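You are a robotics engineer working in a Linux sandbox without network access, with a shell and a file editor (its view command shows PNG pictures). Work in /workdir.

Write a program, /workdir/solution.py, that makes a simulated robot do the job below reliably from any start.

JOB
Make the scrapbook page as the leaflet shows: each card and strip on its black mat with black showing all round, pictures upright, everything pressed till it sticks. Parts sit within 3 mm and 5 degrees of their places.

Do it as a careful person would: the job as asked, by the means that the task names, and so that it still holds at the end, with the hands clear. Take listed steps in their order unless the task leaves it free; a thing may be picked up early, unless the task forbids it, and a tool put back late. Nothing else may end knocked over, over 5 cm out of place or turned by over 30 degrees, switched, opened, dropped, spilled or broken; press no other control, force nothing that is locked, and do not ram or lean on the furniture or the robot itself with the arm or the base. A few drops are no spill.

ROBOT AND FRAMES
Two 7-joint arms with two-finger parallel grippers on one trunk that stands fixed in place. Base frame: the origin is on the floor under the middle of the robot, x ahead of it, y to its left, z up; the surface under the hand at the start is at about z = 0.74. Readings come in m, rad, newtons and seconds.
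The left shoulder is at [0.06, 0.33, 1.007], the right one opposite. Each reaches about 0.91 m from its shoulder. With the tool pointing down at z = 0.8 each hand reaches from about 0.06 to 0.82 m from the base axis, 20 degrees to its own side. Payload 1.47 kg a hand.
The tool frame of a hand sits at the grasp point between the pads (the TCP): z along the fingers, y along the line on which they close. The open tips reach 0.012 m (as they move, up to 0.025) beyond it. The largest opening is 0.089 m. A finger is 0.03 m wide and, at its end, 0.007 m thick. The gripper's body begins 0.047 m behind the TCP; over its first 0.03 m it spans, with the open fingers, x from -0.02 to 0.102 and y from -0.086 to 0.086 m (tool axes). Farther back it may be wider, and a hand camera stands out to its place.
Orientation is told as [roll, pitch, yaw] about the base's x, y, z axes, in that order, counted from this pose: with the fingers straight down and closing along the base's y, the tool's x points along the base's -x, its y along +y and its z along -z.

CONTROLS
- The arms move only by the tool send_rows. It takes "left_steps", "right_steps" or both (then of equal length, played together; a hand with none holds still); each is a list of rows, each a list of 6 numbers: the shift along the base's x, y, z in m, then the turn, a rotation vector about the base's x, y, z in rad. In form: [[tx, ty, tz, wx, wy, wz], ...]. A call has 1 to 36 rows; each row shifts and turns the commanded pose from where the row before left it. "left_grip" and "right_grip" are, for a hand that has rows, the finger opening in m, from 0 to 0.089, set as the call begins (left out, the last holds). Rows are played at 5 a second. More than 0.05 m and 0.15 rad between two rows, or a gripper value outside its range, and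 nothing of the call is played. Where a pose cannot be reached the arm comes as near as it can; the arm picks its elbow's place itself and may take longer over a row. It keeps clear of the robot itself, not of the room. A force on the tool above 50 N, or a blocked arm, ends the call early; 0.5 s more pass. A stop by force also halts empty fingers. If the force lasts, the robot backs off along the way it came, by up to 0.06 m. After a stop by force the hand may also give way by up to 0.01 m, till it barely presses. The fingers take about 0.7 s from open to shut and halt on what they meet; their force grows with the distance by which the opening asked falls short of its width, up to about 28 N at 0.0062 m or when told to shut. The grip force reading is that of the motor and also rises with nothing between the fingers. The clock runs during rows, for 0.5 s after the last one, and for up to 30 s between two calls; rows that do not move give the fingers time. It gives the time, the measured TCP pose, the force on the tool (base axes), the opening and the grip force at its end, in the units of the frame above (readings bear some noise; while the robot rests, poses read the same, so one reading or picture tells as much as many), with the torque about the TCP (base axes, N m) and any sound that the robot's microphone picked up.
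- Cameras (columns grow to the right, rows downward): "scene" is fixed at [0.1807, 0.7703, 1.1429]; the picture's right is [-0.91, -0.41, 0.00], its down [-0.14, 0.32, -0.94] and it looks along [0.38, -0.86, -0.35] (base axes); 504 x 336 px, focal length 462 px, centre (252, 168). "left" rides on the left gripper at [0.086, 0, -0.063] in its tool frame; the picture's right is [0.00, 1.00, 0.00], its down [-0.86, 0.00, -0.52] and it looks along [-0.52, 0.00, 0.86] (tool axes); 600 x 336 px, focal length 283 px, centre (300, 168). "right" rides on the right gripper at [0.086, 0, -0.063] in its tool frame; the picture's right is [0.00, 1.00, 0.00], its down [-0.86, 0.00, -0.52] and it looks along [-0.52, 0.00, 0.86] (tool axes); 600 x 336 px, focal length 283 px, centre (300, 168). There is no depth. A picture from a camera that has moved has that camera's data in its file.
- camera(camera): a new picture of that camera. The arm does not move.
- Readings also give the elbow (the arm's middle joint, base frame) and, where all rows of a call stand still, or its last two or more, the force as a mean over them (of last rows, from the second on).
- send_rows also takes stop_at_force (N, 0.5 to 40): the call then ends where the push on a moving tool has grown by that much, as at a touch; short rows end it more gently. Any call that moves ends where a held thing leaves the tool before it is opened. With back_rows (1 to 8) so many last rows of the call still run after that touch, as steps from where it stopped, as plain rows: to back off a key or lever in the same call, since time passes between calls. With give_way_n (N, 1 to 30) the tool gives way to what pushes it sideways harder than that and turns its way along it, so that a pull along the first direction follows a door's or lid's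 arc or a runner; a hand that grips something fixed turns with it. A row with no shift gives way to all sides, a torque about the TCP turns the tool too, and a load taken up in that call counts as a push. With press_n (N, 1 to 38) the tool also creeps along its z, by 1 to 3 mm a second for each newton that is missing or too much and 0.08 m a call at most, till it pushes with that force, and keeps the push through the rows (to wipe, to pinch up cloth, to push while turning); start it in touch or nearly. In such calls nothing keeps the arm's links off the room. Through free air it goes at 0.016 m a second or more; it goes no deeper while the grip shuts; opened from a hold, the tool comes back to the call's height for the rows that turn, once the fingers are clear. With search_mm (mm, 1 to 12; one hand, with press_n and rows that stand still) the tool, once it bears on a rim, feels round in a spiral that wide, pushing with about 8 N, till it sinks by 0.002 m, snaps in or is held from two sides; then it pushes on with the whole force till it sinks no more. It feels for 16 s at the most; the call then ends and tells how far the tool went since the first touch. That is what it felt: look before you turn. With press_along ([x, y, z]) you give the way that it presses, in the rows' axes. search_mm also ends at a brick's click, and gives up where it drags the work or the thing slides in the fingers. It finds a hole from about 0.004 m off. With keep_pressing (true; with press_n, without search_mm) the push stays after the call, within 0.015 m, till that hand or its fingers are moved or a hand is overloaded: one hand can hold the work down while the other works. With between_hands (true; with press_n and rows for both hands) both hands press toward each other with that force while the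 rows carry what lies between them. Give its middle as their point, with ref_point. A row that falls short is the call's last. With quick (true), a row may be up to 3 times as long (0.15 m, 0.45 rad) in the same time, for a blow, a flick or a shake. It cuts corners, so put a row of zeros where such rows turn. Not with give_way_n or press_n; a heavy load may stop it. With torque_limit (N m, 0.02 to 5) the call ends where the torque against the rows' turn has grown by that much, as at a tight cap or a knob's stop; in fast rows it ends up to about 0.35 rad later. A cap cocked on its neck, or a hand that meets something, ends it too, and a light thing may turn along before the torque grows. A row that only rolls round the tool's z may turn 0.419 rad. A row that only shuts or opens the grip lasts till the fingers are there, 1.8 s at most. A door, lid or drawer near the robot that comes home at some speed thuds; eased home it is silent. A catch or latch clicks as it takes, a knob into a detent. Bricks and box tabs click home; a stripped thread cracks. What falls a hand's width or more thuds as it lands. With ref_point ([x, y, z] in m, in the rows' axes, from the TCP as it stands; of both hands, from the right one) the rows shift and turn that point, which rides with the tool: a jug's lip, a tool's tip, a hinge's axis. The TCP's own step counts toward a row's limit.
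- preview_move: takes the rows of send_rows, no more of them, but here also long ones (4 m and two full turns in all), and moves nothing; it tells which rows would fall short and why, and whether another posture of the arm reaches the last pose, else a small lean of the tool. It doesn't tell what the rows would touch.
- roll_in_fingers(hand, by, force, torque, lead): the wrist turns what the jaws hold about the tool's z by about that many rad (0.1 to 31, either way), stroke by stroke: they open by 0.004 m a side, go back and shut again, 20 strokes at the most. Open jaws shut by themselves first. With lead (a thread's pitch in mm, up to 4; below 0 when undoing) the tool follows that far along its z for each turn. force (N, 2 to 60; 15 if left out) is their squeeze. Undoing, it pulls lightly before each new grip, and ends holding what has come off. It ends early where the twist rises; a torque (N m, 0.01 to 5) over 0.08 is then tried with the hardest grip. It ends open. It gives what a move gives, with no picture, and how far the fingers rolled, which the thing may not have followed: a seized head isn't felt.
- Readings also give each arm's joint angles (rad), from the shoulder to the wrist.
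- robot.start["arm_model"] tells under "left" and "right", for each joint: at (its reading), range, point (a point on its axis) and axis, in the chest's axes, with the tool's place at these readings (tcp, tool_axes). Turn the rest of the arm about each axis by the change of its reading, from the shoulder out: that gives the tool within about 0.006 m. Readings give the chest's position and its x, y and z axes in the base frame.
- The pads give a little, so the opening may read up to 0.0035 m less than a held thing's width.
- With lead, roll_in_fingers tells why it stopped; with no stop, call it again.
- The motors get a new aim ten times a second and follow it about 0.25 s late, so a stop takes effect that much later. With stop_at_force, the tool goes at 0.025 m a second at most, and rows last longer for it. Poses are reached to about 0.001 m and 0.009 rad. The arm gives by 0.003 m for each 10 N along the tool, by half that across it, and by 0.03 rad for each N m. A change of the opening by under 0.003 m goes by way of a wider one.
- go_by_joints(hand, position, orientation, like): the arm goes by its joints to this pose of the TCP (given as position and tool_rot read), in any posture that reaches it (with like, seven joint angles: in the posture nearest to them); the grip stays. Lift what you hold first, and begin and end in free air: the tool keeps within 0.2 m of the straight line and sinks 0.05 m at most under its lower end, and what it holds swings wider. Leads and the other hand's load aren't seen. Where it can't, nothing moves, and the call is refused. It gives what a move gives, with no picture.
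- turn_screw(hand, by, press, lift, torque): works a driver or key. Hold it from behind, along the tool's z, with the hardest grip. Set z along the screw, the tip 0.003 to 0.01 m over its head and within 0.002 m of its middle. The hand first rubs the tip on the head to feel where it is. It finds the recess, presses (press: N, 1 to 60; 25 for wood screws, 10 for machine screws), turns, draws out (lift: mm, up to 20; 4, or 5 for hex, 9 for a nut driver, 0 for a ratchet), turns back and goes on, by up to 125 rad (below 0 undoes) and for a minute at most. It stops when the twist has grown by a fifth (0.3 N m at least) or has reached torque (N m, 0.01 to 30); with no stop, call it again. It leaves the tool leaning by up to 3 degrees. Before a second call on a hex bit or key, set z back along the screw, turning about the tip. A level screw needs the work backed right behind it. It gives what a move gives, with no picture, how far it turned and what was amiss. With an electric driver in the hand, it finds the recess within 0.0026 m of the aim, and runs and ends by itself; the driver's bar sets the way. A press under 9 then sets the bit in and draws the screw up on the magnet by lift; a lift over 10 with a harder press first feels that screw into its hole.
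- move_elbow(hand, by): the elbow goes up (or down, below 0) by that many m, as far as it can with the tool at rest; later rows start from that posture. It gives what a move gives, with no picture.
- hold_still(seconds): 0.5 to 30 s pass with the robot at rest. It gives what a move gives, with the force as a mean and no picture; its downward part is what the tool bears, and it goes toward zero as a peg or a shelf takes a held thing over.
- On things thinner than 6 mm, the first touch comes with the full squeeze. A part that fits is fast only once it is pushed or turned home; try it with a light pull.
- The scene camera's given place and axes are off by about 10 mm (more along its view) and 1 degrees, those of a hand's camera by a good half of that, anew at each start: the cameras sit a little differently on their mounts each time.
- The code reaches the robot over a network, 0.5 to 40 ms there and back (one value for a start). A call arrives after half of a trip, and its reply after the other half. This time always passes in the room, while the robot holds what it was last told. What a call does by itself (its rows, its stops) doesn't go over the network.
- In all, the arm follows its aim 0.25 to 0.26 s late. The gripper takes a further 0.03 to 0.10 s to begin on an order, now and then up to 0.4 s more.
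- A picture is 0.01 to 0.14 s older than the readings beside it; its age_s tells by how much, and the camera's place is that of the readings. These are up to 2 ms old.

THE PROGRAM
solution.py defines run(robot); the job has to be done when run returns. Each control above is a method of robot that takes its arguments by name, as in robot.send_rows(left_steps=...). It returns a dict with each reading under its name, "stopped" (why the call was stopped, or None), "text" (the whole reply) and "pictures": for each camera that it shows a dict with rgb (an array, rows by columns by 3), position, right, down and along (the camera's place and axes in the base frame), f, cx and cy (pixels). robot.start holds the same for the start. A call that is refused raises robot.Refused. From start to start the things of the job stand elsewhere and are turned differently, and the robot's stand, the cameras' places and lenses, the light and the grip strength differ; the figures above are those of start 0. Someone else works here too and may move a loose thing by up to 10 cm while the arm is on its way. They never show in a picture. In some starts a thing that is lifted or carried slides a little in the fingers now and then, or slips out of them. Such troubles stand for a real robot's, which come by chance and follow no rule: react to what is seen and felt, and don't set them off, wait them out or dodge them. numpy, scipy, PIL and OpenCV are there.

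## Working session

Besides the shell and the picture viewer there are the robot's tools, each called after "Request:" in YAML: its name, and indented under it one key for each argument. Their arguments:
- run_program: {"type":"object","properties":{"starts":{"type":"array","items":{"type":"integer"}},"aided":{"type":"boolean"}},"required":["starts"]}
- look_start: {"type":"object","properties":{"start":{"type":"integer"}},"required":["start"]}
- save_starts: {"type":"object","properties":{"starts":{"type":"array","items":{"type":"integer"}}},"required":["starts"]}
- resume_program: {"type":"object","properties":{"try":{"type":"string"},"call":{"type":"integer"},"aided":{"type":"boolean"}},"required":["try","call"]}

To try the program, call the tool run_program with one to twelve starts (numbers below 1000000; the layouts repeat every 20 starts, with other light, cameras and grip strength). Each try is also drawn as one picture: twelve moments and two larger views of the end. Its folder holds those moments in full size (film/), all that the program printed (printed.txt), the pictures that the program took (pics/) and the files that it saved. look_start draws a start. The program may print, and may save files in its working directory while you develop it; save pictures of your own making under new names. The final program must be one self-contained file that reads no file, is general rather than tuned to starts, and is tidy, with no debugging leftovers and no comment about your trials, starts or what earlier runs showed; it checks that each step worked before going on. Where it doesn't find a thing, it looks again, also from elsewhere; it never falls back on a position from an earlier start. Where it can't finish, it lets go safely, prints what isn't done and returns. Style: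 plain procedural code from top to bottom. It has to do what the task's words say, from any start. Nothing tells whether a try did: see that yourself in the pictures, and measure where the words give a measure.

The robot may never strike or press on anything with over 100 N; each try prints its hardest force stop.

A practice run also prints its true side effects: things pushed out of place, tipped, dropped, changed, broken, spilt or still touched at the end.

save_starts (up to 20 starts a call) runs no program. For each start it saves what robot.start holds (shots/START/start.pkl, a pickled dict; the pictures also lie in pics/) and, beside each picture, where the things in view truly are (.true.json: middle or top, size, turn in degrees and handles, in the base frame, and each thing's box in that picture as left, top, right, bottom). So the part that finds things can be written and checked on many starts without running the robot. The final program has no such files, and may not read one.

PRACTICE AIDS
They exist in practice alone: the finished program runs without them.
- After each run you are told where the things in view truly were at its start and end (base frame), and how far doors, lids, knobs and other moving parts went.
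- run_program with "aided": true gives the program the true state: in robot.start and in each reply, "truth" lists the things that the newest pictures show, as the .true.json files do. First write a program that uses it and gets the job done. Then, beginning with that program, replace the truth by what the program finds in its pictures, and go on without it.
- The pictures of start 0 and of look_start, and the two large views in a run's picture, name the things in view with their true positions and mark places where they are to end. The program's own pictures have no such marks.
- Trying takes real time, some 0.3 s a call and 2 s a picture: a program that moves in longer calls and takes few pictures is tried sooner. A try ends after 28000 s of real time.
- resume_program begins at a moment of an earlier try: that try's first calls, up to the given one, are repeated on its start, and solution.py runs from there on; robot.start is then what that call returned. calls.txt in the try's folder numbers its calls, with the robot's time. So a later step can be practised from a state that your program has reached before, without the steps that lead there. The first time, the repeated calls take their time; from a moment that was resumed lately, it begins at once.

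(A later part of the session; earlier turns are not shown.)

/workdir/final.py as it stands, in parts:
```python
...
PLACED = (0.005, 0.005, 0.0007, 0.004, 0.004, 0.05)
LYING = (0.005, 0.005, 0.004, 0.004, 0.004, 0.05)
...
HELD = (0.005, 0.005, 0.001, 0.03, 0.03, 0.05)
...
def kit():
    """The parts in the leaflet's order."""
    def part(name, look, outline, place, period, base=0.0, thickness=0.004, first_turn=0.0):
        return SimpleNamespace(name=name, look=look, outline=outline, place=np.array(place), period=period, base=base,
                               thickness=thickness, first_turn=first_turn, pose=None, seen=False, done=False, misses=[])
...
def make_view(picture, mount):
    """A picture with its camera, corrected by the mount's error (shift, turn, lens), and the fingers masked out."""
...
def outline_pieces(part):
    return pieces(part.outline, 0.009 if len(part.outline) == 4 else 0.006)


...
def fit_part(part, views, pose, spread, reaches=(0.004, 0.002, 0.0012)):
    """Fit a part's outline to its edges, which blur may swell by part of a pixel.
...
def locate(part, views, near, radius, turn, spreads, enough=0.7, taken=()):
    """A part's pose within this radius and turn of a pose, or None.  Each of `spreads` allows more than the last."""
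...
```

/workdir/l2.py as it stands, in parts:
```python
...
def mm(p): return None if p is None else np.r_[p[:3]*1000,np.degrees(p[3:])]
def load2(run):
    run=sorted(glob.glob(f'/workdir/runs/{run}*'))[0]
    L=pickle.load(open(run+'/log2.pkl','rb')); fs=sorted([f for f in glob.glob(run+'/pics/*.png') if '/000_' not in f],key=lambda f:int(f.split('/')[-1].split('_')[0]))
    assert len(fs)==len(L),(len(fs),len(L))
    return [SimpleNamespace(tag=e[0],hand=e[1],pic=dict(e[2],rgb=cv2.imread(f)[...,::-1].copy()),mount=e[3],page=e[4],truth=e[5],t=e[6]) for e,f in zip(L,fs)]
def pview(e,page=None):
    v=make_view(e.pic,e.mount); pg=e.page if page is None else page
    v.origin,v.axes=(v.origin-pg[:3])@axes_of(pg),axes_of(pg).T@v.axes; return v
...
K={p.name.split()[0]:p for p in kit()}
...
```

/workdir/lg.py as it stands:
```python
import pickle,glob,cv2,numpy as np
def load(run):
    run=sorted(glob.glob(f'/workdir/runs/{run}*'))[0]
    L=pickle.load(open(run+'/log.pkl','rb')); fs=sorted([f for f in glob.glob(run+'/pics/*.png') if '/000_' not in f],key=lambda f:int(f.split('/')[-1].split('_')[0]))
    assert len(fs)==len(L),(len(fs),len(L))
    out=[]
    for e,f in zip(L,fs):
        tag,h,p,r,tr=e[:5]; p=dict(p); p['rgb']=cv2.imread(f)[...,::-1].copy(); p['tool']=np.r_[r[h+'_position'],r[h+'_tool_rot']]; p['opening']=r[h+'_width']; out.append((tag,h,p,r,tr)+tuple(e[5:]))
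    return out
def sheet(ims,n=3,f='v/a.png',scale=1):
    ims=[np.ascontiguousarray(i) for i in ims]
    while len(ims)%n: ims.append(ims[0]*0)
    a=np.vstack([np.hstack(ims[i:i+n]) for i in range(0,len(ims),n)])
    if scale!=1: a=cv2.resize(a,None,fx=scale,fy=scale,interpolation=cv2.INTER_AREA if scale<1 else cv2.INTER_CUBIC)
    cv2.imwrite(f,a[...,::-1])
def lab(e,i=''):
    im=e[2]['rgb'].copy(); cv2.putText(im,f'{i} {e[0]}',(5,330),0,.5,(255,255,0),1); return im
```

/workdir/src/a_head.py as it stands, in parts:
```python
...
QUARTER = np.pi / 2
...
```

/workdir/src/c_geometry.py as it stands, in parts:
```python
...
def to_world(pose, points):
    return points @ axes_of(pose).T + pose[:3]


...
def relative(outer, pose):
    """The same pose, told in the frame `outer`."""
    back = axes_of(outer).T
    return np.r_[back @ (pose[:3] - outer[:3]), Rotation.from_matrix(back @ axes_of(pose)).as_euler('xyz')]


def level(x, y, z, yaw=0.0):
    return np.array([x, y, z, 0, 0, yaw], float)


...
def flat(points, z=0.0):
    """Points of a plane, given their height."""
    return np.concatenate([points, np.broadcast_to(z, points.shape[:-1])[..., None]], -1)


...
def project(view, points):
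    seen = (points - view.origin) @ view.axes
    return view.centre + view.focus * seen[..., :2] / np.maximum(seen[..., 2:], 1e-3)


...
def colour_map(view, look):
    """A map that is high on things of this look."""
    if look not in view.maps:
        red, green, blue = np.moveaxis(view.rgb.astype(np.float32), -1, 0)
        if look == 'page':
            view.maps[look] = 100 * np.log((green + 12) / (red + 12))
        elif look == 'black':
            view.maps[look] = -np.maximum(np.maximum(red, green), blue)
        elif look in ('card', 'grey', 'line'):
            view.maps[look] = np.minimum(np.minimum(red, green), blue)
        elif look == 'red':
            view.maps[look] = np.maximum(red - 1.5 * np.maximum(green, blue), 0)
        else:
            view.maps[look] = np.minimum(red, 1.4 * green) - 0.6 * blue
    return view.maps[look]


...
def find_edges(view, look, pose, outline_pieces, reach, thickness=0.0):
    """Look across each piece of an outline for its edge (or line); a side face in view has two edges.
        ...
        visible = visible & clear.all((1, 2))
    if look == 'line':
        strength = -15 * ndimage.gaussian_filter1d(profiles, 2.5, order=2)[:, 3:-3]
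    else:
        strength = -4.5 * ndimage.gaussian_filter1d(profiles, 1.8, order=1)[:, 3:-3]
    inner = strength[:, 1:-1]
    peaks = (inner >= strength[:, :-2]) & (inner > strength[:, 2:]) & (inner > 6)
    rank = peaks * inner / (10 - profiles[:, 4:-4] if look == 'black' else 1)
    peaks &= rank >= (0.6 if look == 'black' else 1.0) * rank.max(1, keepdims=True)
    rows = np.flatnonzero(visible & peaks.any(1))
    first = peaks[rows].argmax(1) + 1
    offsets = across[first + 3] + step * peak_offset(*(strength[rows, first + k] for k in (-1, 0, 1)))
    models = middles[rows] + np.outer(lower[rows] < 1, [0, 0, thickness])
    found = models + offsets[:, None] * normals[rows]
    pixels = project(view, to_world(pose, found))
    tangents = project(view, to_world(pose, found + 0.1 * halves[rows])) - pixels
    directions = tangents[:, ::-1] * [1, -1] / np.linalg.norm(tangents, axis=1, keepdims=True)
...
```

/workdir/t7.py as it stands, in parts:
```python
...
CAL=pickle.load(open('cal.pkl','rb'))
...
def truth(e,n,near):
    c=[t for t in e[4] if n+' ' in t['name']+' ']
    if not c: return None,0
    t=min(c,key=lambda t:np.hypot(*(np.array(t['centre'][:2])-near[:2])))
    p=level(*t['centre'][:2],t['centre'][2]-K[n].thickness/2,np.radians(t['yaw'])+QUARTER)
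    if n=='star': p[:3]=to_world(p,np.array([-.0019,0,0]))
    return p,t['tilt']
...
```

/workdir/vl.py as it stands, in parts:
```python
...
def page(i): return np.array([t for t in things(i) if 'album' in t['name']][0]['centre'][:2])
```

```bash
cd /workdir; grep -v "settle True" $(ls -d runs/* | tail -1)/out.txt | cut -c1-150
```

```text
  29    touch True -0.3
  30 learn left True [-5.5 -0.8  6.6  0.8 -0.6  3.   1. ] [579.7  89.8 748.    0.   -0.    0.1]
  66    touch True -0.3
  68 learn right True [-1.6  5.1 -4.2 -0.2  4.8  6.3  0.9] [579.8  91.2 748.    0.   -0.    0.1]
  80   #8 search broad black strip [ 40.2 374.    4.8  -0.    0.   89.9] | [ 40. 374.   6.  90.]
  80   #8 search thin black strip [ 40.1 245.    5.7   0.    0.   90. ] | [ 40. 245.   6.  90.]
  80   #8 search grey band [ 40.  305.9   6.6   0.   -0.   90. ] | [ 40. 306.   6.  90.]
  80   #8 search aeroplane [-120.7  345.8    3.7   -0.    -0.    -0.4] | [-120.   345.     6.5    0. ]
  80   #8 search compass [-120.5  275.3    5.5   -0.    -0.     0. ] | [-120.  275.    6.    0.]
  80   #8 search star [-120.5  205.1    4.5   -0.     0.     1.2] | [-119.9  205.     6.5    0. ]
 104   #9 search left mat [   4.4 -333.2    3.4   -0.     0.     0.1] | [   5. -332.    6.    0.]
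 104   #9 search middle mat [-106.4 -333.1    3.4    0.1    0.1   -0.1] | [-105. -332.    6.    0.]
 104   #9 search right mat [ 115.3 -333.2    3.5    0.1    0.    -0. ] | [ 115. -332.    6.    0.]
 104   #9 search beach print [ 113.7 -218.     7.7    0.    -0.     0.2] | [ 115. -218.    6.    0.]
 104   #9 search motto card [   4.1 -217.7    8.2   -0.    -0.     0. ] | [   5. -218.    6.    0.]
 104   #9 search hills print [-105.5 -218.     7.8   -0.     0.     0.1] | [-105. -218.    6.    0.]
 120   #10 search orange strip [ 40.1 190.2   5.7   0.    0.   90. ] | [ 40. 190.   6.  90.]
 120  plan left mat ('left', (0, False), np.float64(13.1), 'tips', array([-106.4, -333.1,    0.9,    0. ,    0. ,   89.9]), '')
 130   #12 pick left mat None | [-105. -332.    6.    0.]
 130  PICK FAILED 0.0887 0.1 None
 137  refind True [579.5  89.8 748.    0.    0.    0.1]
 146   #14 search left mat [-105.6 -332.3    3.9   -0.     0.     0. ] | [-105. -332.    6.    0.]
 146  plan left mat ('left', (0, False), np.float64(12.8), 'tips', array([-105.6, -332.3,    1.4,    0. ,    0. ,   90. ]), '')
 158   #16 pick left mat None | [-105. -332.    6.    0.]
 158  PICK FAILED 0.0887 0.0 None
 165  refind True [579.6  89.9 748.    0.    0.    0.1]
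 174   #18 search left mat [-105.8 -332.4    4.3   -0.     0.     0. ] | [-105. -332.    6.    0.]
 174  plan left mat ('left', (0, False), np.float64(12.8), 'tips', array([-105.8, -332.4,    1.8,    0. ,    0. ,   90. ]), '')
 185   #20 pick left mat [-105.2 -335.2    6.3    3.3   -0.8   -0.7] | [-105. -332.    6.    0.]
 197  picked 0.058 27.7 [  1.7   0.  -18.4   3.6  -0.6 -89.8]
 202   #21 lay left mat [ 9.7 90.6  9.8 -1.5 -0.4 -0.8] | [ 9. 95.  9.  0.] tilt 4
 205  laid [10.  93.7  0.2] tip z 2.8 [0.2, 0.3, 0.1]
 210   #22 check left mat None | [10. 97.  0.  0.]
 213   #23 check left mat [ 9.9 96.1  0.1  0.2  0.   0.1] | [10. 97.  0.  0.]
 213  check left mat True off 2.1
 213  plan left mat ('left', (0, False), np.float64(11.0), 'tips', array([ 9.9, 96.1,  0. ,  0. ,  0. , 90.1]), '')
 219   #25 pick left mat [ 9.5 97.4 -0.4  0.1 -0.   0.2] | [10. 97.  0.  0.]
 232  picked 0.0583 28.0 [ -0.1   0.  -22.    0.3  -0.  -90.3]
 236   #26 lay left mat [ 9.5 93.2  5.   0.  -0.3  0. ] | [ 9. 94.  5.  0.]
 242  laid [ 9.9 93.7  0. ] tip z 0.8 [0.2, 0.7, 0.0]
 247   #27 check left mat [ 9.6 94.2 -0.3 -0.  -0.  -0. ] | [ 9. 94.  0.  0.]
 247  check left mat True off 0.4
 254    touch True -0.3
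 256    pressing [0.7, -0.9, 12.9]
 262   #28 check left mat [ 9.6 94.3 -0.5 -0.  -0.1 -0. ] | [ 9. 94.  0.  0.]
 262  check left mat True off 0.5
 262 == done left mat [-0.4  0.3 -0.5 -0.  -0.1 -0. ]
 262  plan middle mat ('right', (10, False), np.float64(12.5), 'tips', array([   4.4, -333.2,    0.9,    0. ,    0. ,  -89.9]), '')
 273   #30 pick middle mat [   4.2 -332.2    5.6    0.     0.1   -0. ] | [   5. -332.    6.    0.]
 283  picked 0.058 27.6 [  0.3   0.  -18.4  -0.1   0.2  89.9]
 288   #31 lay middle mat [10.2  3.8  7.9  0.2  0.2  0.1] | [10.  4.  8.  0.]
 296  laid [10.4 -0.2  0. ] tip z 0.7 [0.0, -0.9, 0.8]
 301   #32 check middle mat [10.1  0.3 -0.5  0.1  0.   0.2] | [10.  0.  0.  0.]
 301  check middle mat True off 0.5
 308    touch True -0.3
 310    pressing [0.5, 0.2, 15.1]
 316   #33 check middle mat [10.1  0.2 -0.7  0.1  0.   0.2] | [10.  0.  0.  0.]
 316  check middle mat True off 0.4
 316 == done middle mat [ 0.1  0.2 -0.7  0.1  0.   0.2]
 316  plan right mat ('right', (10, False), np.float64(12.2), 'tips', array([ 115.3, -333.2,    1. ,    0. ,    0. ,  -90. ]), '')
 325   #35 pick right mat [ 114.1 -332.9    4.9    0.1    0.1   -0. ] | [ 115. -332.    6.    0.]
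 336  picked 0.0578 27.0 [ -0.6   0.  -19.7   0.2   0.1  89.9]
 341   #36 lay right mat [ 12.3 -93.6   4.9  -0.4   0.2  -0.2] | [ 12. -94.   5.   0.]
 350  laid [  9.5 -94.    0.1] tip z 0.7 [0.6, -0.4, -0.3]
 355   #37 check right mat [  9.6 -94.4  -0.5   0.1   0.    0.4] | [  9. -94.   0.   0.]
 355  check right mat True off 0.9
 362    touch True -0.2
 365    pressing [-1.2, -0.5, 15.6]
 370   #38 check right mat [  9.6 -94.5  -0.8   0.1   0.1   0.4] | [  9. -94.   0.   0.]
 370  check right mat True off 1.0
 370 == done right mat [-0.4 -0.5 -0.8  0.1  0.1  0.4]
 370  plan broad black strip ('left', (4, False), np.float64(11.7), 'tips', array([  5.2, 374.1,   2.3,   0. ,   0. ,  -0.1]), '')
 386   #40 pick broad black strip [ 40.4 373.8   6.7   0.    0.   90. ] | [ 40. 374.   6.  90.]
 398  picked 0.0423 27.4 [ 33.8  -0.  -22.1   0.2  -0.2  90.3]
 404   #41 lay broad black strip [-70.7  -0.4   6.6  -0.1   0.8  -0.4] | [-71.   0.   7.   0.]
 413  laid [-70.2   0.6   0.1] tip z 1.8 [-0.2, 0.0, -0.3]
 418   #42 check broad black strip [-70.    0.5  -0.4   0.    0.    0.2] | [-70.   1.   0.   0.]
 418  check broad black strip True off 0.8
 424    touch True -0.1
 427    pressing [-0.5, 0.3, 15.8]
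 436    touch True -0.4
 439    pressing [-0.7, 0.1, 15.2]
 449    touch True -0.3
 452    pressing [0.4, -1.0, 13.2]
 457   #43 check broad black strip [-70.    0.5  -0.4   0.   -0.    0.2] | [-70.   1.   0.   0.]
 457  check broad black strip True off 0.8
 457 == done broad black strip [-0.   0.5 -0.4  0.  -0.   0.2]
 457  plan thin black strip ('left', (0, False), np.float64(12.6), 'tips', array([  75.1,  245. ,    3.2,    0. ,    0. , -180. ]), '')
 467   #45 pick thin black strip [ 40.  244.9   6.1  -0.1   0.   90. ] | [ 40. 245.   6.  90.]
 476  picked 0.0302 27.2 [ 34.7   0.  -21.5  -0.2   0.1 -90.1]
 482   #46 lay thin black strip [85.  -0.4 10.3 -0.2 -0.3 -0. ] | [84.  0. 10.  0.]
 489  laid [86.1  0.1  0.1] tip z 0.9 [-0.3, 0.1, 0.9]
 494   #47 check thin black strip [85.7 -0.5 -0.2 -0.   0.  -0. ] | [86.  0.  0.  0.]
 494  check thin black strip True off 0.6
 501    touch True -0.4
 504    pressing [0.0, -1.1, 13.7]
 512    touch True -0.1
 515    pressing [2.3, 0.0, 13.2]
 524    touch True -0.3
 527    pressing [-0.6, 0.3, 14.8]
 533   #48 check thin black strip [85.7 -0.5 -0.2  0.   0.  -0. ] | [86. -1.  0.  0.]
 533  check thin black strip True off 0.7
 533 == done thin black strip [-0.3 -0.5 -0.2  0.   0.  -0. ]
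 533  plan beach print ('right', (14, False), np.float64(16.9), 'tips', array([ 113.8, -244. ,    5.2,    0. ,    0. ,  -89.8]), '')
 546   #50 pick beach print [ 114.8 -218.5    6.1    0.1   -0.     0.1] | [ 115. -218.    6.    0.]
 555  picked 0.0507 27.4 [-26.2   0.  -20.4   0.2  -0.3  90. ]
 560   #51 lay beach print [ 8.2 97.8 10.4  0.1 -0.2  0.1] | [ 8. 97. 10.  0.]
 568  laid [10.  94.3  0.1] tip z 5.6 [-0.2, 0.0, -0.4]
 572   #52 check beach print [ 9.5 94.   4.3  0.1 -0.  -0.1] | [10. 94.  4.  0.]
 572  check beach print True off 0.6
 588    touch True -0.1
 592    pressing [-1.7, -0.1, 15.5]
 597   #53 check beach print [ 9.5 93.9  4.5  0.  -0.  -0.1] | [10. 94.  4.  0.]
 597  check beach print True off 0.5
 597 == done beach print [-0.5 -0.1  0.5  0.  -0.  -0.1]
 597  plan motto card ('right', (10, False), np.float64(12.3), 'tips', array([   4.1, -217.7,    5.7,    0. ,    0. ,  -90. ]), '')
 608   #55 pick motto card [   4.1 -217.6    6.4    0.1    0.     0.1] | [   5. -218.    6.    0.]
 618  picked 0.0509 27.2 [ -1.1   0.  -20.5   0.1  -0.5  90.1]
 624   #56 lay motto card [10.   0.3 11.6 -0.2  0.1  0.5] | [10.  0. 11.  0.]
 630  laid [10.1  0.5  0.3] tip z 5.1 [0.2, -0.1, 0.0]
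 636   #57 check motto card [10.   0.1  4.4  0.1  0.   0.3] | [10.  0.  4.  0.]
 636  check motto card True off 0.4
 643    touch True -0.2
 646    pressing [-1.3, 0.2, 14.8]
 652   #58 check motto card [9.9 0.3 4.6 0.3 0.  0.3] | [10.  0.  4.  0.]
 652  check motto card True off 0.5
 652 == done motto card [-0.1  0.3  0.6  0.3  0.   0.3]
 652  plan hills print ('right', (10, False), np.float64(11.7), 'tips', array([-105.5, -218. ,    5.3,    0. ,    0. ,  -89.9]), '')
 661   #60 pick hills print [-105.7 -217.8    6.6    0.     0.1    0. ] | [-105. -218.    6.    0.]
 672  picked 0.0512 27.5 [ -0.5   0.  -20.9   0.    0.1  89.8]
 676   #61 lay hills print [ 11.5 -93.7  12.3  -0.2   0.1   0.2] | [ 12. -94.  12.   0.]
 684  laid [ 10.  -94.1   0.2] tip z 5.7 [0.0, -0.4, 0.0]
 688   #62 check hills print [ 10.  -93.7   4.4   0.1   0.    0.7] | [ 10. -94.   4.   1.]
 688  check hills print True off 1.1
 695    touch True -0.1
 698    pressing [-1.6, -0.3, 14.5]
 703   #63 check hills print [ 10.  -93.6   4.6   0.3   0.    0.6] | [ 10. -94.   4.   1.]
 703  check hills print True off 1.1
 703 == done hills print [-0.   0.4  0.6  0.3  0.   0.6]
 703  plan grey band ('left', (0, False), np.float64(11.8), 'tips', array([  75. ,  305.9,    4.1,    0. ,    0. , -180. ]), '')
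 716   #65 pick grey band [ 39.9 306.    6.2  -0.   -0.   90. ] | [ 40. 306.   6.  90.]
 725  picked 0.0346 26.8 [ 35.2   0.  -22.3  -0.1  -0.4 -89.8]
 731   #66 lay grey band [-70.8  -1.   12.6   0.1   0.9  -0.1] | [-70.  -1.  12.   0.]
 738  laid [-69.7   0.2  -0. ] tip z 5.3 [0.6, 0.2, -0.3]
 742   #67 check grey band [-69.9   0.4   4.    0.    0.   -0.1] | [-69.   0.   4.   0.]
 742  check grey band True off 0.8
 749    touch True -0.4
 752    pressing [-0.5, 1.2, 14.8]
 760    touch True -0.2
 763    pressing [1.7, -0.7, 13.4]
 772    touch True -0.3
 775    pressing [1.8, -0.9, 13.9]
 780   #68 check grey band [-69.8   0.4   4.    0.    0.   -0.1] | [-70.   0.   4.   0.]
 780  check grey band True off 0.9
 780 == done grey band [ 0.2  0.4  0.   0.   0.  -0.1]
 780  plan orange strip ('left', (0, False), np.float64(12.6), 'tips', array([  75.1,  190.2,    3.2,    0. ,    0. , -180. ]), '')
 789   #70 pick orange strip [ 39.8 190.4   6.2   0.    0.   90. ] | [ 39. 190.   6.  90.]
 796  picked 0.023 27.1 [ 34.7   0.  -23.1   0.3  -0.2 -90. ]
 802   #71 lay orange strip [86.6 -1.3 10.4 -1.7 -1.   0.1] | [86. -1.  8.  0.] tilt 2
 808  laid [86.1 -0.3 -0. ] tip z 5.8 [0.3, 0.2, 0.0]
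 813   #72 check orange strip [85.8 -0.   3.8 -0.1 -0.  -0. ] | [85.  0.  4.  0.]
 813  check orange strip True off 0.5
 820    touch True -0.4
 823    pressing [0.8, -1.0, 14.3]
 832    touch True -0.5
 834    pressing [-0.5, 0.7, 15.3]
 843    touch True -0.5
 846    pressing [-0.5, 0.1, 15.9]
 852   #73 check orange strip [85.8 -0.   4.  -0.1 -0.  -0. ] | [85.  0.  4.  0.]
 852  check orange strip True off 0.5
 852 == done orange strip [-0.2 -0.   0.  -0.1 -0.  -0. ]
 852  plan aeroplane ('left', (1, False), np.float64(11.5), 'tips', array([-120.7,  345.7,    2.2,    0. ,    0. ,  179.6]), 'RELAY [-132.   40.    0.
 863   #75 pick aeroplane [-120.2  345.3    5.8   -0.    -0.    -0.1] | [-121.   345.     6.5    0. ]
 874  picked 0.0421 27.8 [  -0.9   -0.1  -22.7   -0.     0.1 -179.9]
 879   #76 lay aeroplane [-133.    38.9    7.4   -1.    -1.1    0.7] | [-134.    39.     7.5    0. ]
 884  laid [-132.3   39.8   -0.2] tip z 1.4 [-0.8, -0.2, 0.0]
 889   #77 check aeroplane [-133.2   40.2   -0.1   -0.    -0.    -0.9] | [-134.    40.    -0.5   -1. ]
 889  check aeroplane True off 303.3
 889  plan aeroplane ('right', (3, False), np.float64(11.7), 'tips', array([-133.2,   40.1,    0. ,    0. ,    0. ,   -0.9]), '')
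 902   #79 pick aeroplane [-133.    40.    -0.3   -0.     0.1   -0.8] | [-134.    40.    -0.5   -1. ]
 911  picked 0.042 27.6 [  0.9   0.1 -24.7   0.2  -0.3  -0.1]
 916   #80 lay aeroplane [ 125.1 -112.4    5.5   -0.6    0.8   -0.3] | [ 125.  -112.     5.5    0. ] tilt 1
 919  laid [ 127.4 -115.     0.2] tip z 1.9 [0.4, -0.7, -0.3]
 924   #81 check aeroplane [ 127.2 -115.3   -0.1   -0.     0.     0.5] | [ 127.  -115.    -0.5    0. ]
 924  check aeroplane True off 1.0
 940    touch True -0.4
 943    pressing [1.2, 0.5, 14.7]
 948   #82 check aeroplane [ 128.1 -115.5   -0.4   -0.     0.    -0.9] | [ 128.  -115.    -0.5   -1. ]
 948  check aeroplane True off 2.0
 948 == done aeroplane [ 1.1 -0.9 -0.4 -0.   0.  -0.9]
 948  plan compass ('left', (3, False), np.float64(9.5), 'tips', array([-120.5,  275.3,    3. ,    0. ,    0. , -180. ]), '')
 963   #84 pick compass [-120.8  275.3    5.9   -0.    -0.     0. ] | [-121.  275.    6.    0.]
 972  picked 0.0355 27.4 [ -0.8   0.  -21.6  -0.   -0.1 179.8]
 976   #85 lay compass [-123.8  110.4    9.6    0.3    0.3   -0.6] | [-124.  110.   10.    0.]
 983  laid [-124.   110.2   -0.1] tip z 1.3 [-0.4, -1.2, 0.5]
 988   #86 check compass [-127.6  111.3    0.1   -0.     0.    -9.1] | [-128.  111.    0.   -9.]
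 988  check compass True off 9.1
 988  plan compass ('left', (2, False), np.float64(9.4), 'tips', array([-127.6,  111.3,    0. ,    0. ,    0. ,  140.9]), '')
 995   #88 pick compass [-127.9  111.7   -0.9   -0.     0.1   -8.8] | [-128.  111.    0.   -9.]
1007  picked 0.0354 28.1 [  -0.3    0.   -25.5    0.2    0.1 -150.2]
1010   #89 lay compass [-125.8  109.     4.4    1.8    0.9   -0.7] | [-125.  108.    5.    0.]
1019  laid [-124.1  109.6   -0.4] tip z 2.4 [-0.8, -0.7, 0.1]
1024   #90 check compass [-123.1  109.3    0.     0.    -0.    -0.9] | [-123.  109.    0.   -1.]
1024  check compass True off 1.6
1035    touch True -0.3
1038    pressing [-0.5, -0.7, 13.9]
1042   #91 check compass [-122.8  109.3    0.1    0.     0.    -1.1] | [-123.  109.    0.   -1.]
1042  check compass True off 2.1
1042 == done compass [ 1.2 -0.7  0.1  0.   0.  -1.1]
1042  plan star ('left', (2, False), np.float64(8.7), 'tips', array([-119.9,  206.9,    3. ,    0. ,    0. ,  163.2]), '')
1051   #93 pick star [-121.7  206.     4.9    0.     0.    -0. ] | [-120.9  205.     6.5    0. ]
1063  picked 0.036 27.3 [  -0.4    1.9  -24.     0.     0.  -161.9]
1068   #94 lay star [-122.  -111.9    5.9    0.3   -0.1   -0.2] | [-120.9 -112.     6.5    0. ]
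1076  laid [-124.1 -110.3   -0.2] tip z 1.1 [0.1, 0.1, 0.3]
1081   #95 check star [-123.3 -110.5    0.    -0.     0.    -0.4] | [-123.9 -111.    -0.5    0. ]
1081  check star True off 1.1
1092    touch True -0.2
1095    pressing [0.7, -1.0, 13.7]
1101   #96 check star [-123.4 -110.6   -0.     0.     0.    -0.3] | [-123.9 -111.     0.5    0. ]
1101  check star True off 1.1
1101 == done star [ 0.6 -0.6 -0.   0.   0.  -0.3]
The page is finished.
```

```bash
cd /workdir; cat >> l2.py <<'EOF'
def tpose(e,part,near):
    pg=[t for t in e.truth if 'album' in t['name']]; key='small black mat' if part.name.endswith(' mat') else part.name.split()[0]
    ps=[level(*t['centre'][:2],t['centre'][2]-part.thickness/2,np.radians(t['yaw'])+QUARTER) for t in e.truth if key in t['name']]
    ps=[relative(e.page,p) for p in ps]
    return min(ps,key=lambda p:np.linalg.norm(p[:2]-np.array(near[:2])))
def crop(v,part,p,others=(),gain=2.5,size=500):
    px=project(v,to_world(p,flat(part.outline,part.thickness))); px=np.clip(px,0,[599,335]); c=(px.min(0)+px.max(0))/2; h=np.ptp(px,axis=0).max()/2+18; s=size/(2*h)
    M=np.array([[s,0,size/2-s*c[0]],[0,s,size/2-s*c[1]]]); im=cv2.warpAffine(np.clip(v.rgb*gain,0,255).astype('u1'),M,(size,size),flags=cv2.INTER_CUBIC)
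    for q,col in zip((p,)+tuple(others),((255,255,0),(0,255,255),(255,0,255))):
        if q is None: continue
        pts=project(v,to_world(q,flat(part.outline,part.thickness)))@M[:,:2].T+M[:,2]
        for a in pts: cv2.circle(im,tuple(map(int,a)),3,col,1)
    return im,M
EOF
cat > t13.py <<'EOF'
from l2 import *
L=load2('023'); part=K['left']; ims=[]
for i,near in ((11,(-.105,-.332)),(12,(-.105,-.332)),(20,(-.105,-.332)),(21,(.01,.094)),(22,(.01,.094)),(26,(.01,.094))):
    e=L[i]; v=pview(e); p=tpose(e,part,near); print(i,mm(relative(e.page,e.pic['tool'])),mm(p))
    im,M=crop(v,part,p); m,_=find_edges(v,'black',p,outline_pieces(part),0.003,part.thickness)
    for a in m[:,3:5]@M[:,:2].T+M[:,2]: cv2.circle(im,tuple(map(int,a)),2,(255,0,0),-1)
    ims.append(im)
sheet(ims,3,scale=1)
EOF
python3 t13.py
```

```text
11 [-106.4 -333.   120.2    0.    -0.1   89.8] [-105.  -331.7    6.     0.     0.    -0.1]
12 [-105.7 -332.1   58.9    0.     0.    89.8] [-105.  -331.7    6.     0.     0.    -0.1]
20 [-106.3 -333.    58.3    0.     0.    90.1] [-104.9 -331.8    6.     0.     0.    -0.1]
21 [10.1 90.8 27.9  0.6  3.8 89.5] [ 9.4 95.1  9.   0.   0.  -0.1]
22 [ 8.8 92.5 84.7  0.   0.4 90.4] [10.2 97.6 -0.   0.   0.  -0.1]
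26 [ 9.4 93.9 27.   0.   0.6 90. ] [ 9.2 94.4  5.   0.   0.  -0.1]
```

View /workdir/v/a.png

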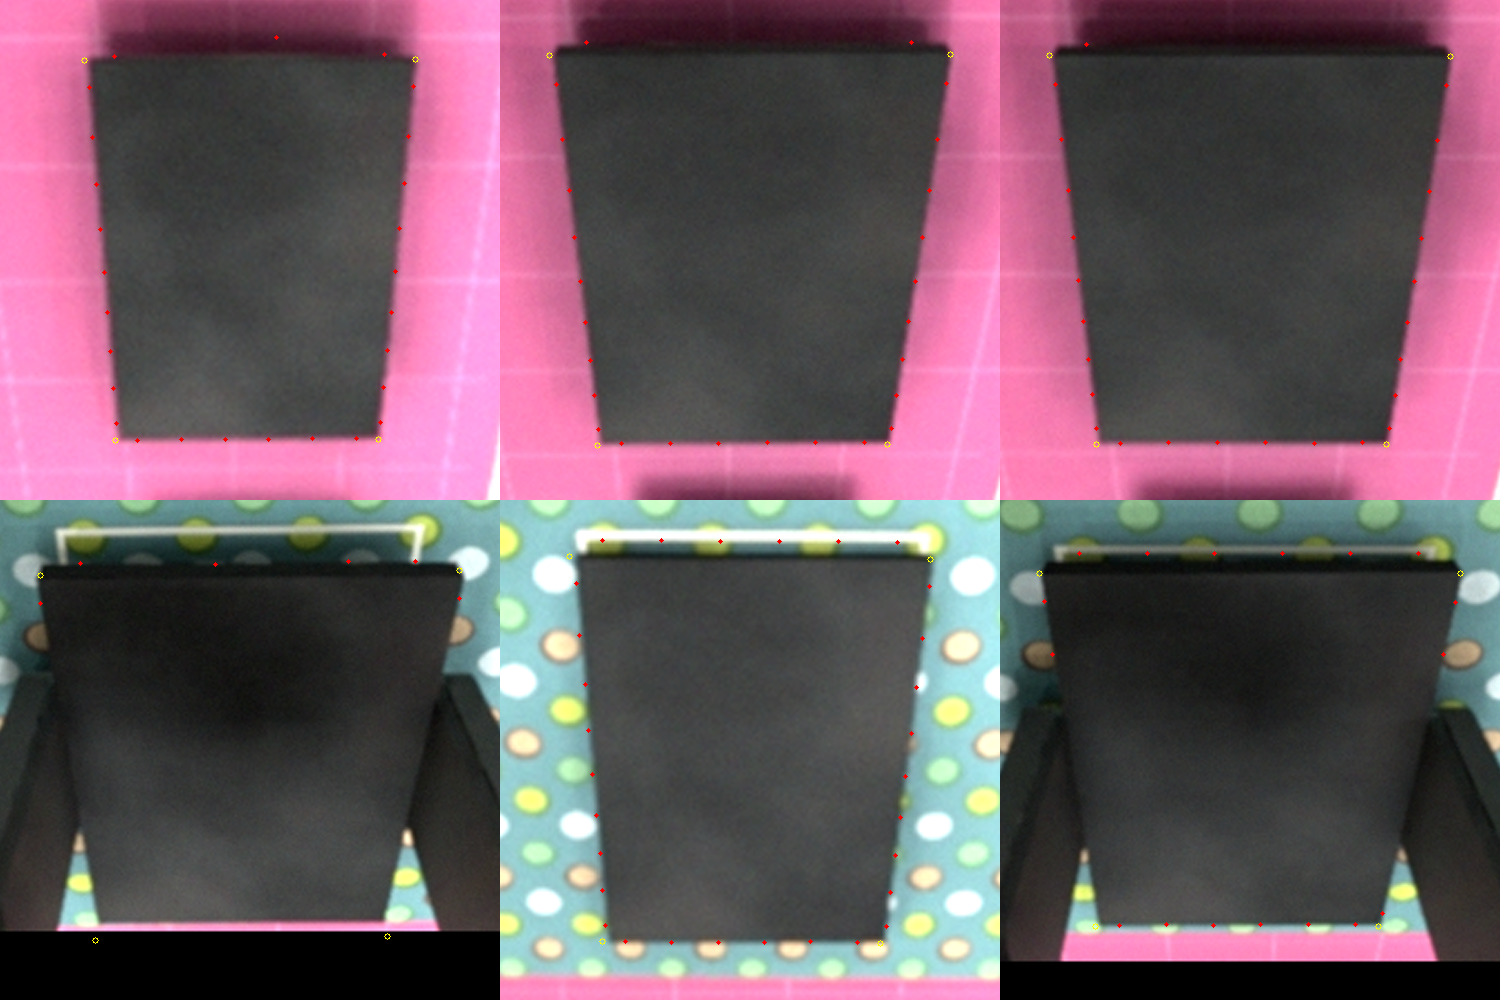

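```bash
cd /workdir; cat lg.py t7.py t11.py
```

```text
import pickle,glob,cv2,numpy as np
def load(run):
    run=sorted(glob.glob(f'/workdir/runs/{run}*'))[0]
    L=pickle.load(open(run+'/log.pkl','rb')); fs=sorted([f for f in glob.glob(run+'/pics/*.png') if '/000_' not in f],key=lambda f:int(f.split('/')[-1].split('_')[0]))
    assert len(fs)==len(L),(len(fs),len(L))
    out=[]
    for e,f in zip(L,fs):
        tag,h,p,r,tr=e[:5]; p=dict(p); p['rgb']=cv2.imread(f)[...,::-1].copy(); p['tool']=np.r_[r[h+'_position'],r[h+'_tool_rot']]; p['opening']=r[h+'_width']; out.append((tag,h,p,r,tr)+tuple(e[5:]))
    return out
def sheet(ims,n=3,f='v/a.png',scale=1):
    ims=[np.ascontiguousarray(i) for i in ims]
    while len(ims)%n: ims.append(ims[0]*0)
    a=np.vstack([np.hstack(ims[i:i+n]) for i in range(0,len(ims),n)])
    if scale!=1: a=cv2.resize(a,None,fx=scale,fy=scale,interpolation=cv2.INTER_AREA if scale<1 else cv2.INTER_CUBIC)
    cv2.imwrite(f,a[...,::-1])
def lab(e,i=''):
    im=e[2]['rgb'].copy(); cv2.putText(im,f'{i} {e[0]}',(5,330),0,.5,(255,255,0),1); return im
from lg import *
import time,sys
for f in ('a_head','b_kit','c_geometry','d_page','e_parts'): exec(open(f'src/{f}.py').read())
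np.set_printoptions(precision=1,suppress=True,linewidth=170)
CAL=pickle.load(open('cal.pkl','rb'))
K={p.name.split()[0] if 'mat' not in p.name else 'mat':p for p in kit()}
RUNS=['016']+['017_start%d'%i for i in (0,1,3,7,8,15)]
def truth(e,n,near):
    c=[t for t in e[4] if n+' ' in t['name']+' ']
    if not c: return None,0
    t=min(c,key=lambda t:np.hypot(*(np.array(t['centre'][:2])-near[:2])))
    p=level(*t['centre'][:2],t['centre'][2]-K[n].thickness/2,np.radians(t['yaw'])+QUARTER)
    if n=='star': p[:3]=to_world(p,np.array([-.0019,0,0]))
    return p,t['tilt']
def draw(v,part,p,im=None,col=(255,255,0)):
    im=v.rgb.copy() if im is None else im
    cv2.polylines(im,[np.int32(project(v,to_world(p,flat(part.outline,part.thickness)))*16)],True,col,1,cv2.LINE_AA,4); return im
if __name__=='__main__':
  R={}; bad=[]
  for run in RUNS:
    L=load(run)
    for i,e in enumerate(L):
      if not e[0].startswith(('look','hover','above','placed')): continue
      tag,n=e[0].split(); part=K[n]; m,pg=CAL[run,e[1]]; v=make_view(e[2],m); p,tilt=truth(e,n,e[2]['tool'])
      if p is None or tilt: continue
      P=[t for t in L[0][4] if 'album' in t['name']][0]['centre']; p[:2]+=pg[:2]-P[:2]
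      t=time.time(); c=spot_part(part,v,p+[.004,-.005,0,0,0,.05],.015,.2)
      if not c: print('none',run,i,e[0]); continue
      q,sh=max((fit_part(part,[v],k,np.array([.005,.005,.002,.01,.01,.05])) for k in c[:3]),key=lambda r:r[1]); d=relative(p,q)*[1e3,1e3,1e3,57.3,57.3,57.3]
      if n=='compass': d[5]=0
      R.setdefault((n,tag),[]).append(np.r_[d,sh*10,time.time()-t])
      if sh<.7 or abs(d[:3]).max()>3: bad.append((run,i,e[0],d,round(sh,2),draw(v,part,q)))
  for k,a in R.items():
    a=np.array(a)[:,[0,1,2,5,6]]
    if k[1] in('above','placed'): print(*k,len(a),np.median(a,0),'sd',a.std(0)[:4],'minshare %.1f'%a[:,4].min())
  for b in bad[:25]: print(*b[:5])
  sheet([b[5] for b in bad[:12]])
from t7 import *
LEVEL=(.005,.005,.004,.004,.004,.05); TILTED=(.01,.01,.008,.2,.2,.1)
ims=[]
for run in RUNS:
    for i,e in enumerate(load(run)):
      h=e[1]; m,pg=CAL[run,h]; v=make_view(e[2],m)
      if e[0]=='survey':
        s=1 if h=='left' else -1; taken=[]; t=time.time(); out=[]
        for part in kit():
            q=locate(part,[v],level(pg[0],pg[1]+s*.27,.754,part.first_turn),.17,np.pi,[LEVEL],taken=taken)
            if q is None: continue
            taken.append(q); n=[k for k in K if k in part.name][0]; p,_=truth(e,n,q); d=relative(p,q)*[1e3,1e3,1e3,57.3,57.3,57.3]
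            out.append(n+('' if abs(d).max()<4 else str(d)))
        print(run,h,*out,'%.0fs'%(time.time()-t))
      elif e[0].startswith(('look','hover','lost','placed')):
        for n in K:
            p,tilt=truth(e,n,e[2]['tool'])
            if p is None or not tilt or n not in e[0]: continue
            t=time.time(); q=locate(K[n],[v],level(p[0]+.03,p[1]-.02,.751,p[5]+.3),.1,np.pi,[LEVEL,TILTED],.6)
            print('  tilt',run,i,e[0],tilt,None if q is None else np.r_[(q-p)[:3]*1e3,np.degrees(q[3:5]),np.degrees(wrap(q[5]-p[5]))],'%.0fs'%(time.time()-t))
            ims.append(v.rgb if q is None else draw(v,K[n],q))
sheet(ims[:12],4,scale=.75)
```

```bash
cd /workdir; cat > mkset.py <<'EOF'
import t7, l2, pickle, numpy as np, glob, sys
from final import *
from lg import load
D=[]
for run in t7.RUNS:
    L=load(run)
    for i,e in enumerate(L):
      if not e[0].startswith(('look','hover','above','placed')): continue
      tag,n=e[0].split(); m,pg=t7.CAL[run,e[1]]; p,tilt=t7.truth(e,n,e[2]['tool'])
      if p is None or tilt: continue
      P=[t for t in L[0][4] if 'album' in t['name']][0]['centre']; p[:2]+=pg[:2]-P[:2]
      D.append((run,i,{'look':'pick','hover':'pick','above':'lay','placed':'check'}[tag],n,e[2],m,p))
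for run in sys.argv[1:]:
    import re
    L=l2.load2(run); txt=open(glob.glob(f'runs/{run}*')[0]+'/out.txt').read()
    for i,tag,name in re.findall(r'#(\d+) (pick|lay|check) ([a-z ]+?) (?:\[|None)',txt):
        part=[p for p in kit() if p.name==name][0]; n='mat' if name.endswith(' mat') else name.split()[0]
        for j in ([int(i)-1,int(i)] if tag=='pick' else [int(i)]):
            e=L[j]; p,tilt=t7.truth((0,0,0,0,e.truth),n,e.pic['tool'])
            if p is None or tilt: continue
            P=[t for t in e.truth if 'album' in t['name']]
            if P: p[:2]+=e.page[:2]-P[0]['centre'][:2]
            D.append((run,j,tag,n,e.pic,e.mount,p))
pickle.dump(D,open('set.pkl','wb')); print(len(D))
EOF
python3 mkset.py 023
cat > ev.py <<'EOF'
import pickle,sys,numpy as np,time
from lg import sheet
for f in ('a_head','b_kit','c_geometry','d_page','e_parts'): exec(open(f'src/{f}.py').read())
import l2
np.set_printoptions(precision=1,suppress=True,linewidth=170)
K={p.name.split()[0] if 'mat' not in p.name else 'mat':p for p in kit()}
D=pickle.load(open('set.pkl','rb'))
def ev(names,show=False):
    rng=np.random.default_rng(0); R={}; bad=[]
    for run,i,tag,n,pic,m,p in D:
        if n not in names: continue
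        v=make_view(pic,m); part=K[n]
        if tag=='lay' and part.look!='black': v.clear[:]=1
        for rep in range(2):
            g=p+np.r_[rng.uniform(-.003,.003,2),0,0,0,rng.uniform(-.015,.015)]
            q=locate(part,[v],g,.015,.2,({'pick':LYING,'lay':HELD,'check':PLACED}[tag],),.4 if tag=='lay' else .7)
            if q is None: R.setdefault((n,tag),[]).append([np.nan]*5); bad.append((run,i,tag,n,None,v,p,q)); continue
            sh=fit_part(part,[v],q,np.array(PLACED),(.0012,))[1]
            d=relative(p,q)*[1e3,1e3,1e3,57.3,57.3,57.3]; R.setdefault((n,tag),[]).append(np.r_[d[[0,1,2,5]],sh*10])
            if tag!='pick' and abs(d[:2]).max()>1.6: bad.append((run,i,tag,n,d,v,p,q))
    for k,a in sorted(R.items()):
        a=np.array(a); print(*k,len(a),'none',np.isnan(a[:,0]).sum(),'med',np.nanmedian(a,0),'sd',np.nanstd(a,0)[:4].round(2).tolist(),'minshare %.1f'%np.nanmin(a[:,4]),'>1.6:',(abs(a[:,:2]).max(1)>1.6).sum())
    if show:
        ims=[]; seen=set()
        for b in bad:
            if b[:2] in seen: continue
            seen.add(b[:2]); print(*b[:5]); im,M=l2.crop(b[5],K[b[3]],b[6],(b[7],),2 if K[b[3]].look=='black' else 1.2,380)
            mk,_=find_edges(b[5],K[b[3]].look,b[6],outline_pieces(K[b[3]]),0.003,K[b[3]].thickness)
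            for a in mk[:,3:5]@M[:,:2].T+M[:,2]: cv2.circle(im,tuple(map(int,a)),2,(255,0,0),-1)
            ims.append(im)
        if ims: sheet(ims[:12],4)
if __name__=='__main__': ev(sys.argv[1].split(','),len(sys.argv)>2)
EOF
time python3 ev.py mat,broad,thin
```

```text
533
broad check 18 none 0 med [ 0.  -0.1 -0.1  0.2 10. ] sd [0.28, 0.32, 0.5, 0.26] minshare 10.0 >1.6: 0
broad lay 8 none 0 med [ 0.4 -0.9 -0.6  0.1  9.4] sd [0.14, 0.51, 0.43, 0.24] minshare 8.0 >1.6: 0
broad pick 36 none 0 med [-0.   0.1  0.1  0.1  9.9] sd [0.23, 0.75, 0.39, 0.15] minshare 6.0 >1.6: 3
mat check 60 none 2 med [ 0.2 -0.4 -0.5  0.1 10. ] sd [0.44, 0.47, 0.23, 0.3] minshare 10.0 >1.6: 0
mat lay 36 none 0 med [ 0.1 -0.4 -0.4  0.1 10. ] sd [0.34, 0.48, 0.33, 0.26] minshare 7.5 >1.6: 0
mat pick 136 none 18 med [ 0.1 -0.4 -0.8 -0.  10. ] sd [0.31, 0.3, 0.5, 0.18] minshare 10.0 >1.6: 0
thin check 20 none 0 med [-0.1  0.3  0.   0.1 10. ] sd [0.32, 0.35, 0.13, 0.32] minshare 10.0 >1.6: 0
thin lay 18 none 0 med [ 0.1 -0.2 -0.1  0.2  9.2] sd [0.33, 0.55, 0.3, 0.3] minshare 5.9 >1.6: 0
thin pick 36 none 0 med [0.  0.4 0.1 0.1 9.4] sd [0.26, 0.59, 0.56, 0.1] minshare 8.8 >1.6: 3
real	0m51.194s
user	0m50.231s
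sys	0m0.451s
```

```bash
cd /workdir; python3 - <<'EOF'
def sub(f,a,b):
    s=open(f).read(); assert s.count(a)==1,(f,a,s.count(a)); open(f,'w').write(s.replace(a,b))
sub('src/c_geometry.py',"view.maps[look] = -np.maximum(np.maximum(red, green), blue)","view.maps[look] = np.minimum(np.minimum(red, green), blue) - 2 * np.maximum(np.maximum(red, green), blue)")
sub('src/c_geometry.py',"(0.6 if look == 'black' else 1.0)","(0.35 if look == 'black' else 1.0)")
EOF
python3 ev.py mat,broad,thin show
```

```text
broad check 18 none 0 med [ 0.  -0.1 -0.2  0.2 10. ] sd [0.28, 0.34, 0.49, 0.26] minshare 9.8 >1.6: 0
broad lay 8 none 0 med [ 0.4 -0.5 -0.5  0.1  9.9] sd [0.16, 0.43, 0.43, 0.24] minshare 8.0 >1.6: 0
broad pick 36 none 0 med [-0.   0.2 -0.   0.1 10. ] sd [0.24, 0.33, 0.38, 0.14] minshare 9.3 >1.6: 0
mat check 60 none 0 med [ 0.2 -0.4 -0.5  0.1 10. ] sd [0.46, 0.5, 0.24, 0.29] minshare 8.3 >1.6: 0
mat lay 36 none 0 med [ 0.1 -0.5 -0.4  0.1 10. ] sd [0.34, 0.49, 0.34, 0.25] minshare 8.3 >1.6: 0
mat pick 136 none 8 med [ 0.1 -0.4 -0.8  0.1 10. ] sd [0.3, 0.36, 0.52, 0.18] minshare 9.2 >1.6: 0
thin check 20 none 0 med [-0.1  0.3 -0.   0.1 10. ] sd [0.33, 0.35, 0.19, 0.32] minshare 10.0 >1.6: 0
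thin lay 18 none 1 med [ 0.1 -0.2 -0.1  0.2  9.2] sd [0.3, 0.5, 0.21, 0.31] minshare 6.7 >1.6: 0
thin pick 36 none 0 med [ 0.   0.3  0.1  0.1 10. ] sd [0.26, 0.56, 0.55, 0.1] minshare 9.2 >1.6: 1
016 32 pick mat None
016 35 pick mat None
016 36 pick mat None
017_start0 52 lay thin None
023 20 pick mat None
```

View /workdir/v/a.png

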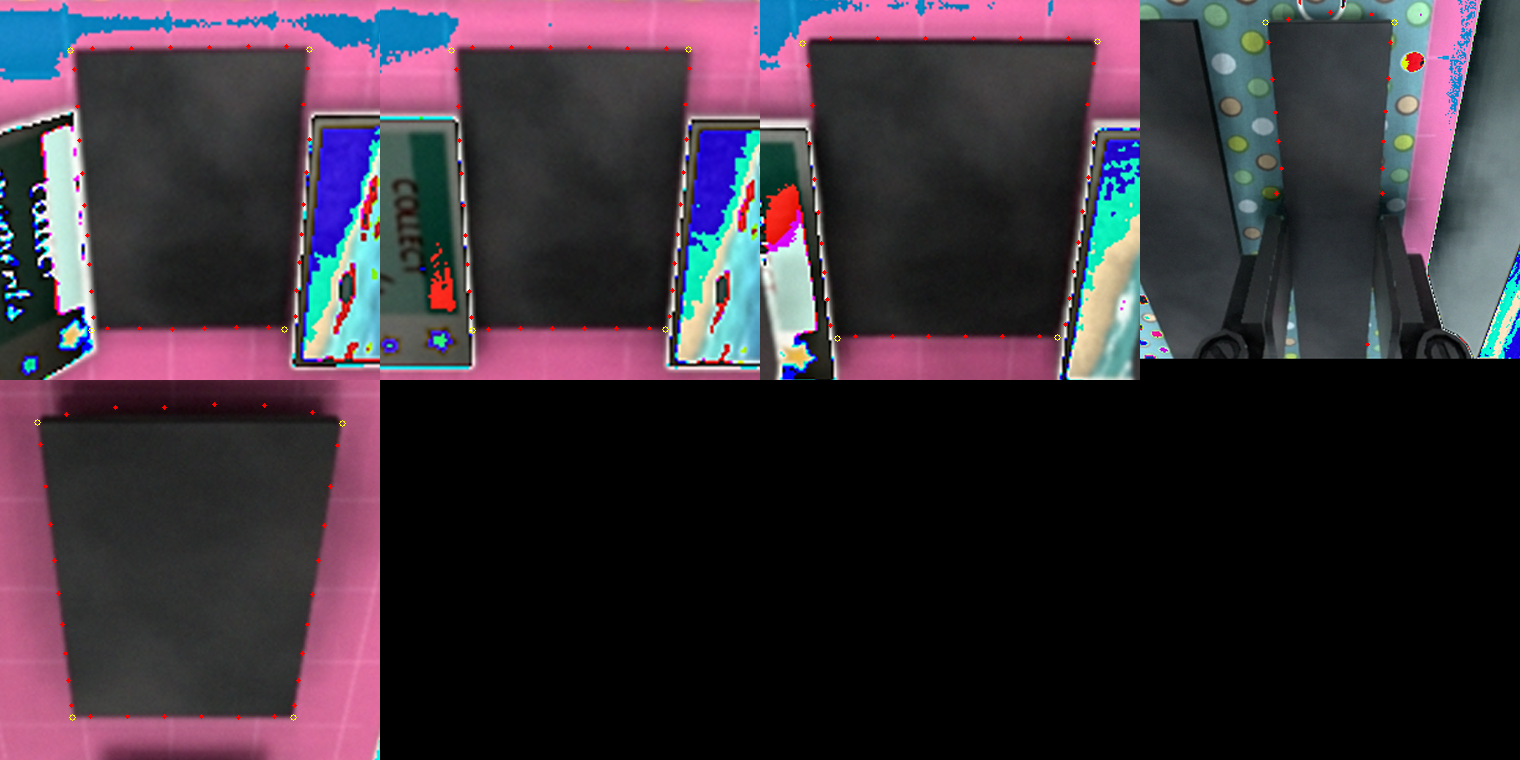

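```bash
cd /workdir; sed -i 's/np.clip(v.rgb\*gain,0,255)/np.clip(v.rgb*float(gain),0,255)/' l2.py; python3 - <<'EOF'
from ev import *
for key in (('023',20),('023',11),('023',21)):
  for run,i,tag,n,pic,m,p in D:
    if (run,i)==key:
        v=make_view(pic,m); px=project(v,to_world(p,np.array([[0,-.0415,0],[0,-.0415,.004]]))); print(px); x,y=np.int32(px[0].round())
        print(v.rgb[y-10:y+10,x-8:x+8].mean(1).T.round())
EOF
```

```text
[[309.8 120.7]
 [310.1 124.5]]
[[25. 23. 21. 20. 19. 17. 15. 13. 12. 12. 12. 12. 12. 14. 19. 21. 21. 22. 21. 21.]
 [10.  9.  7.  7.  6.  6.  4.  4.  4.  5.  8. 10. 10. 13. 19. 22. 22. 22. 21. 21.]
 [17. 15. 13. 12. 11. 10.  8.  7.  6.  7.  9. 10. 10. 13. 19. 22. 22. 22. 21. 20.]]
[[305.6  80.9]
 [305.7  82.7]]
[[44. 42. 39. 36. 31. 28. 26. 24. 23. 23. 25. 26. 23. 23. 23. 23. 23. 23. 23. 23.]
 [19. 18. 17. 16. 13. 12. 10.  9.  9. 11. 17. 22. 22. 22. 23. 24. 23. 23. 24. 23.]
 [29. 28. 26. 23. 20. 18. 17. 15. 14. 15. 19. 23. 21. 21. 22. 23. 23. 23. 23. 23.]]
```

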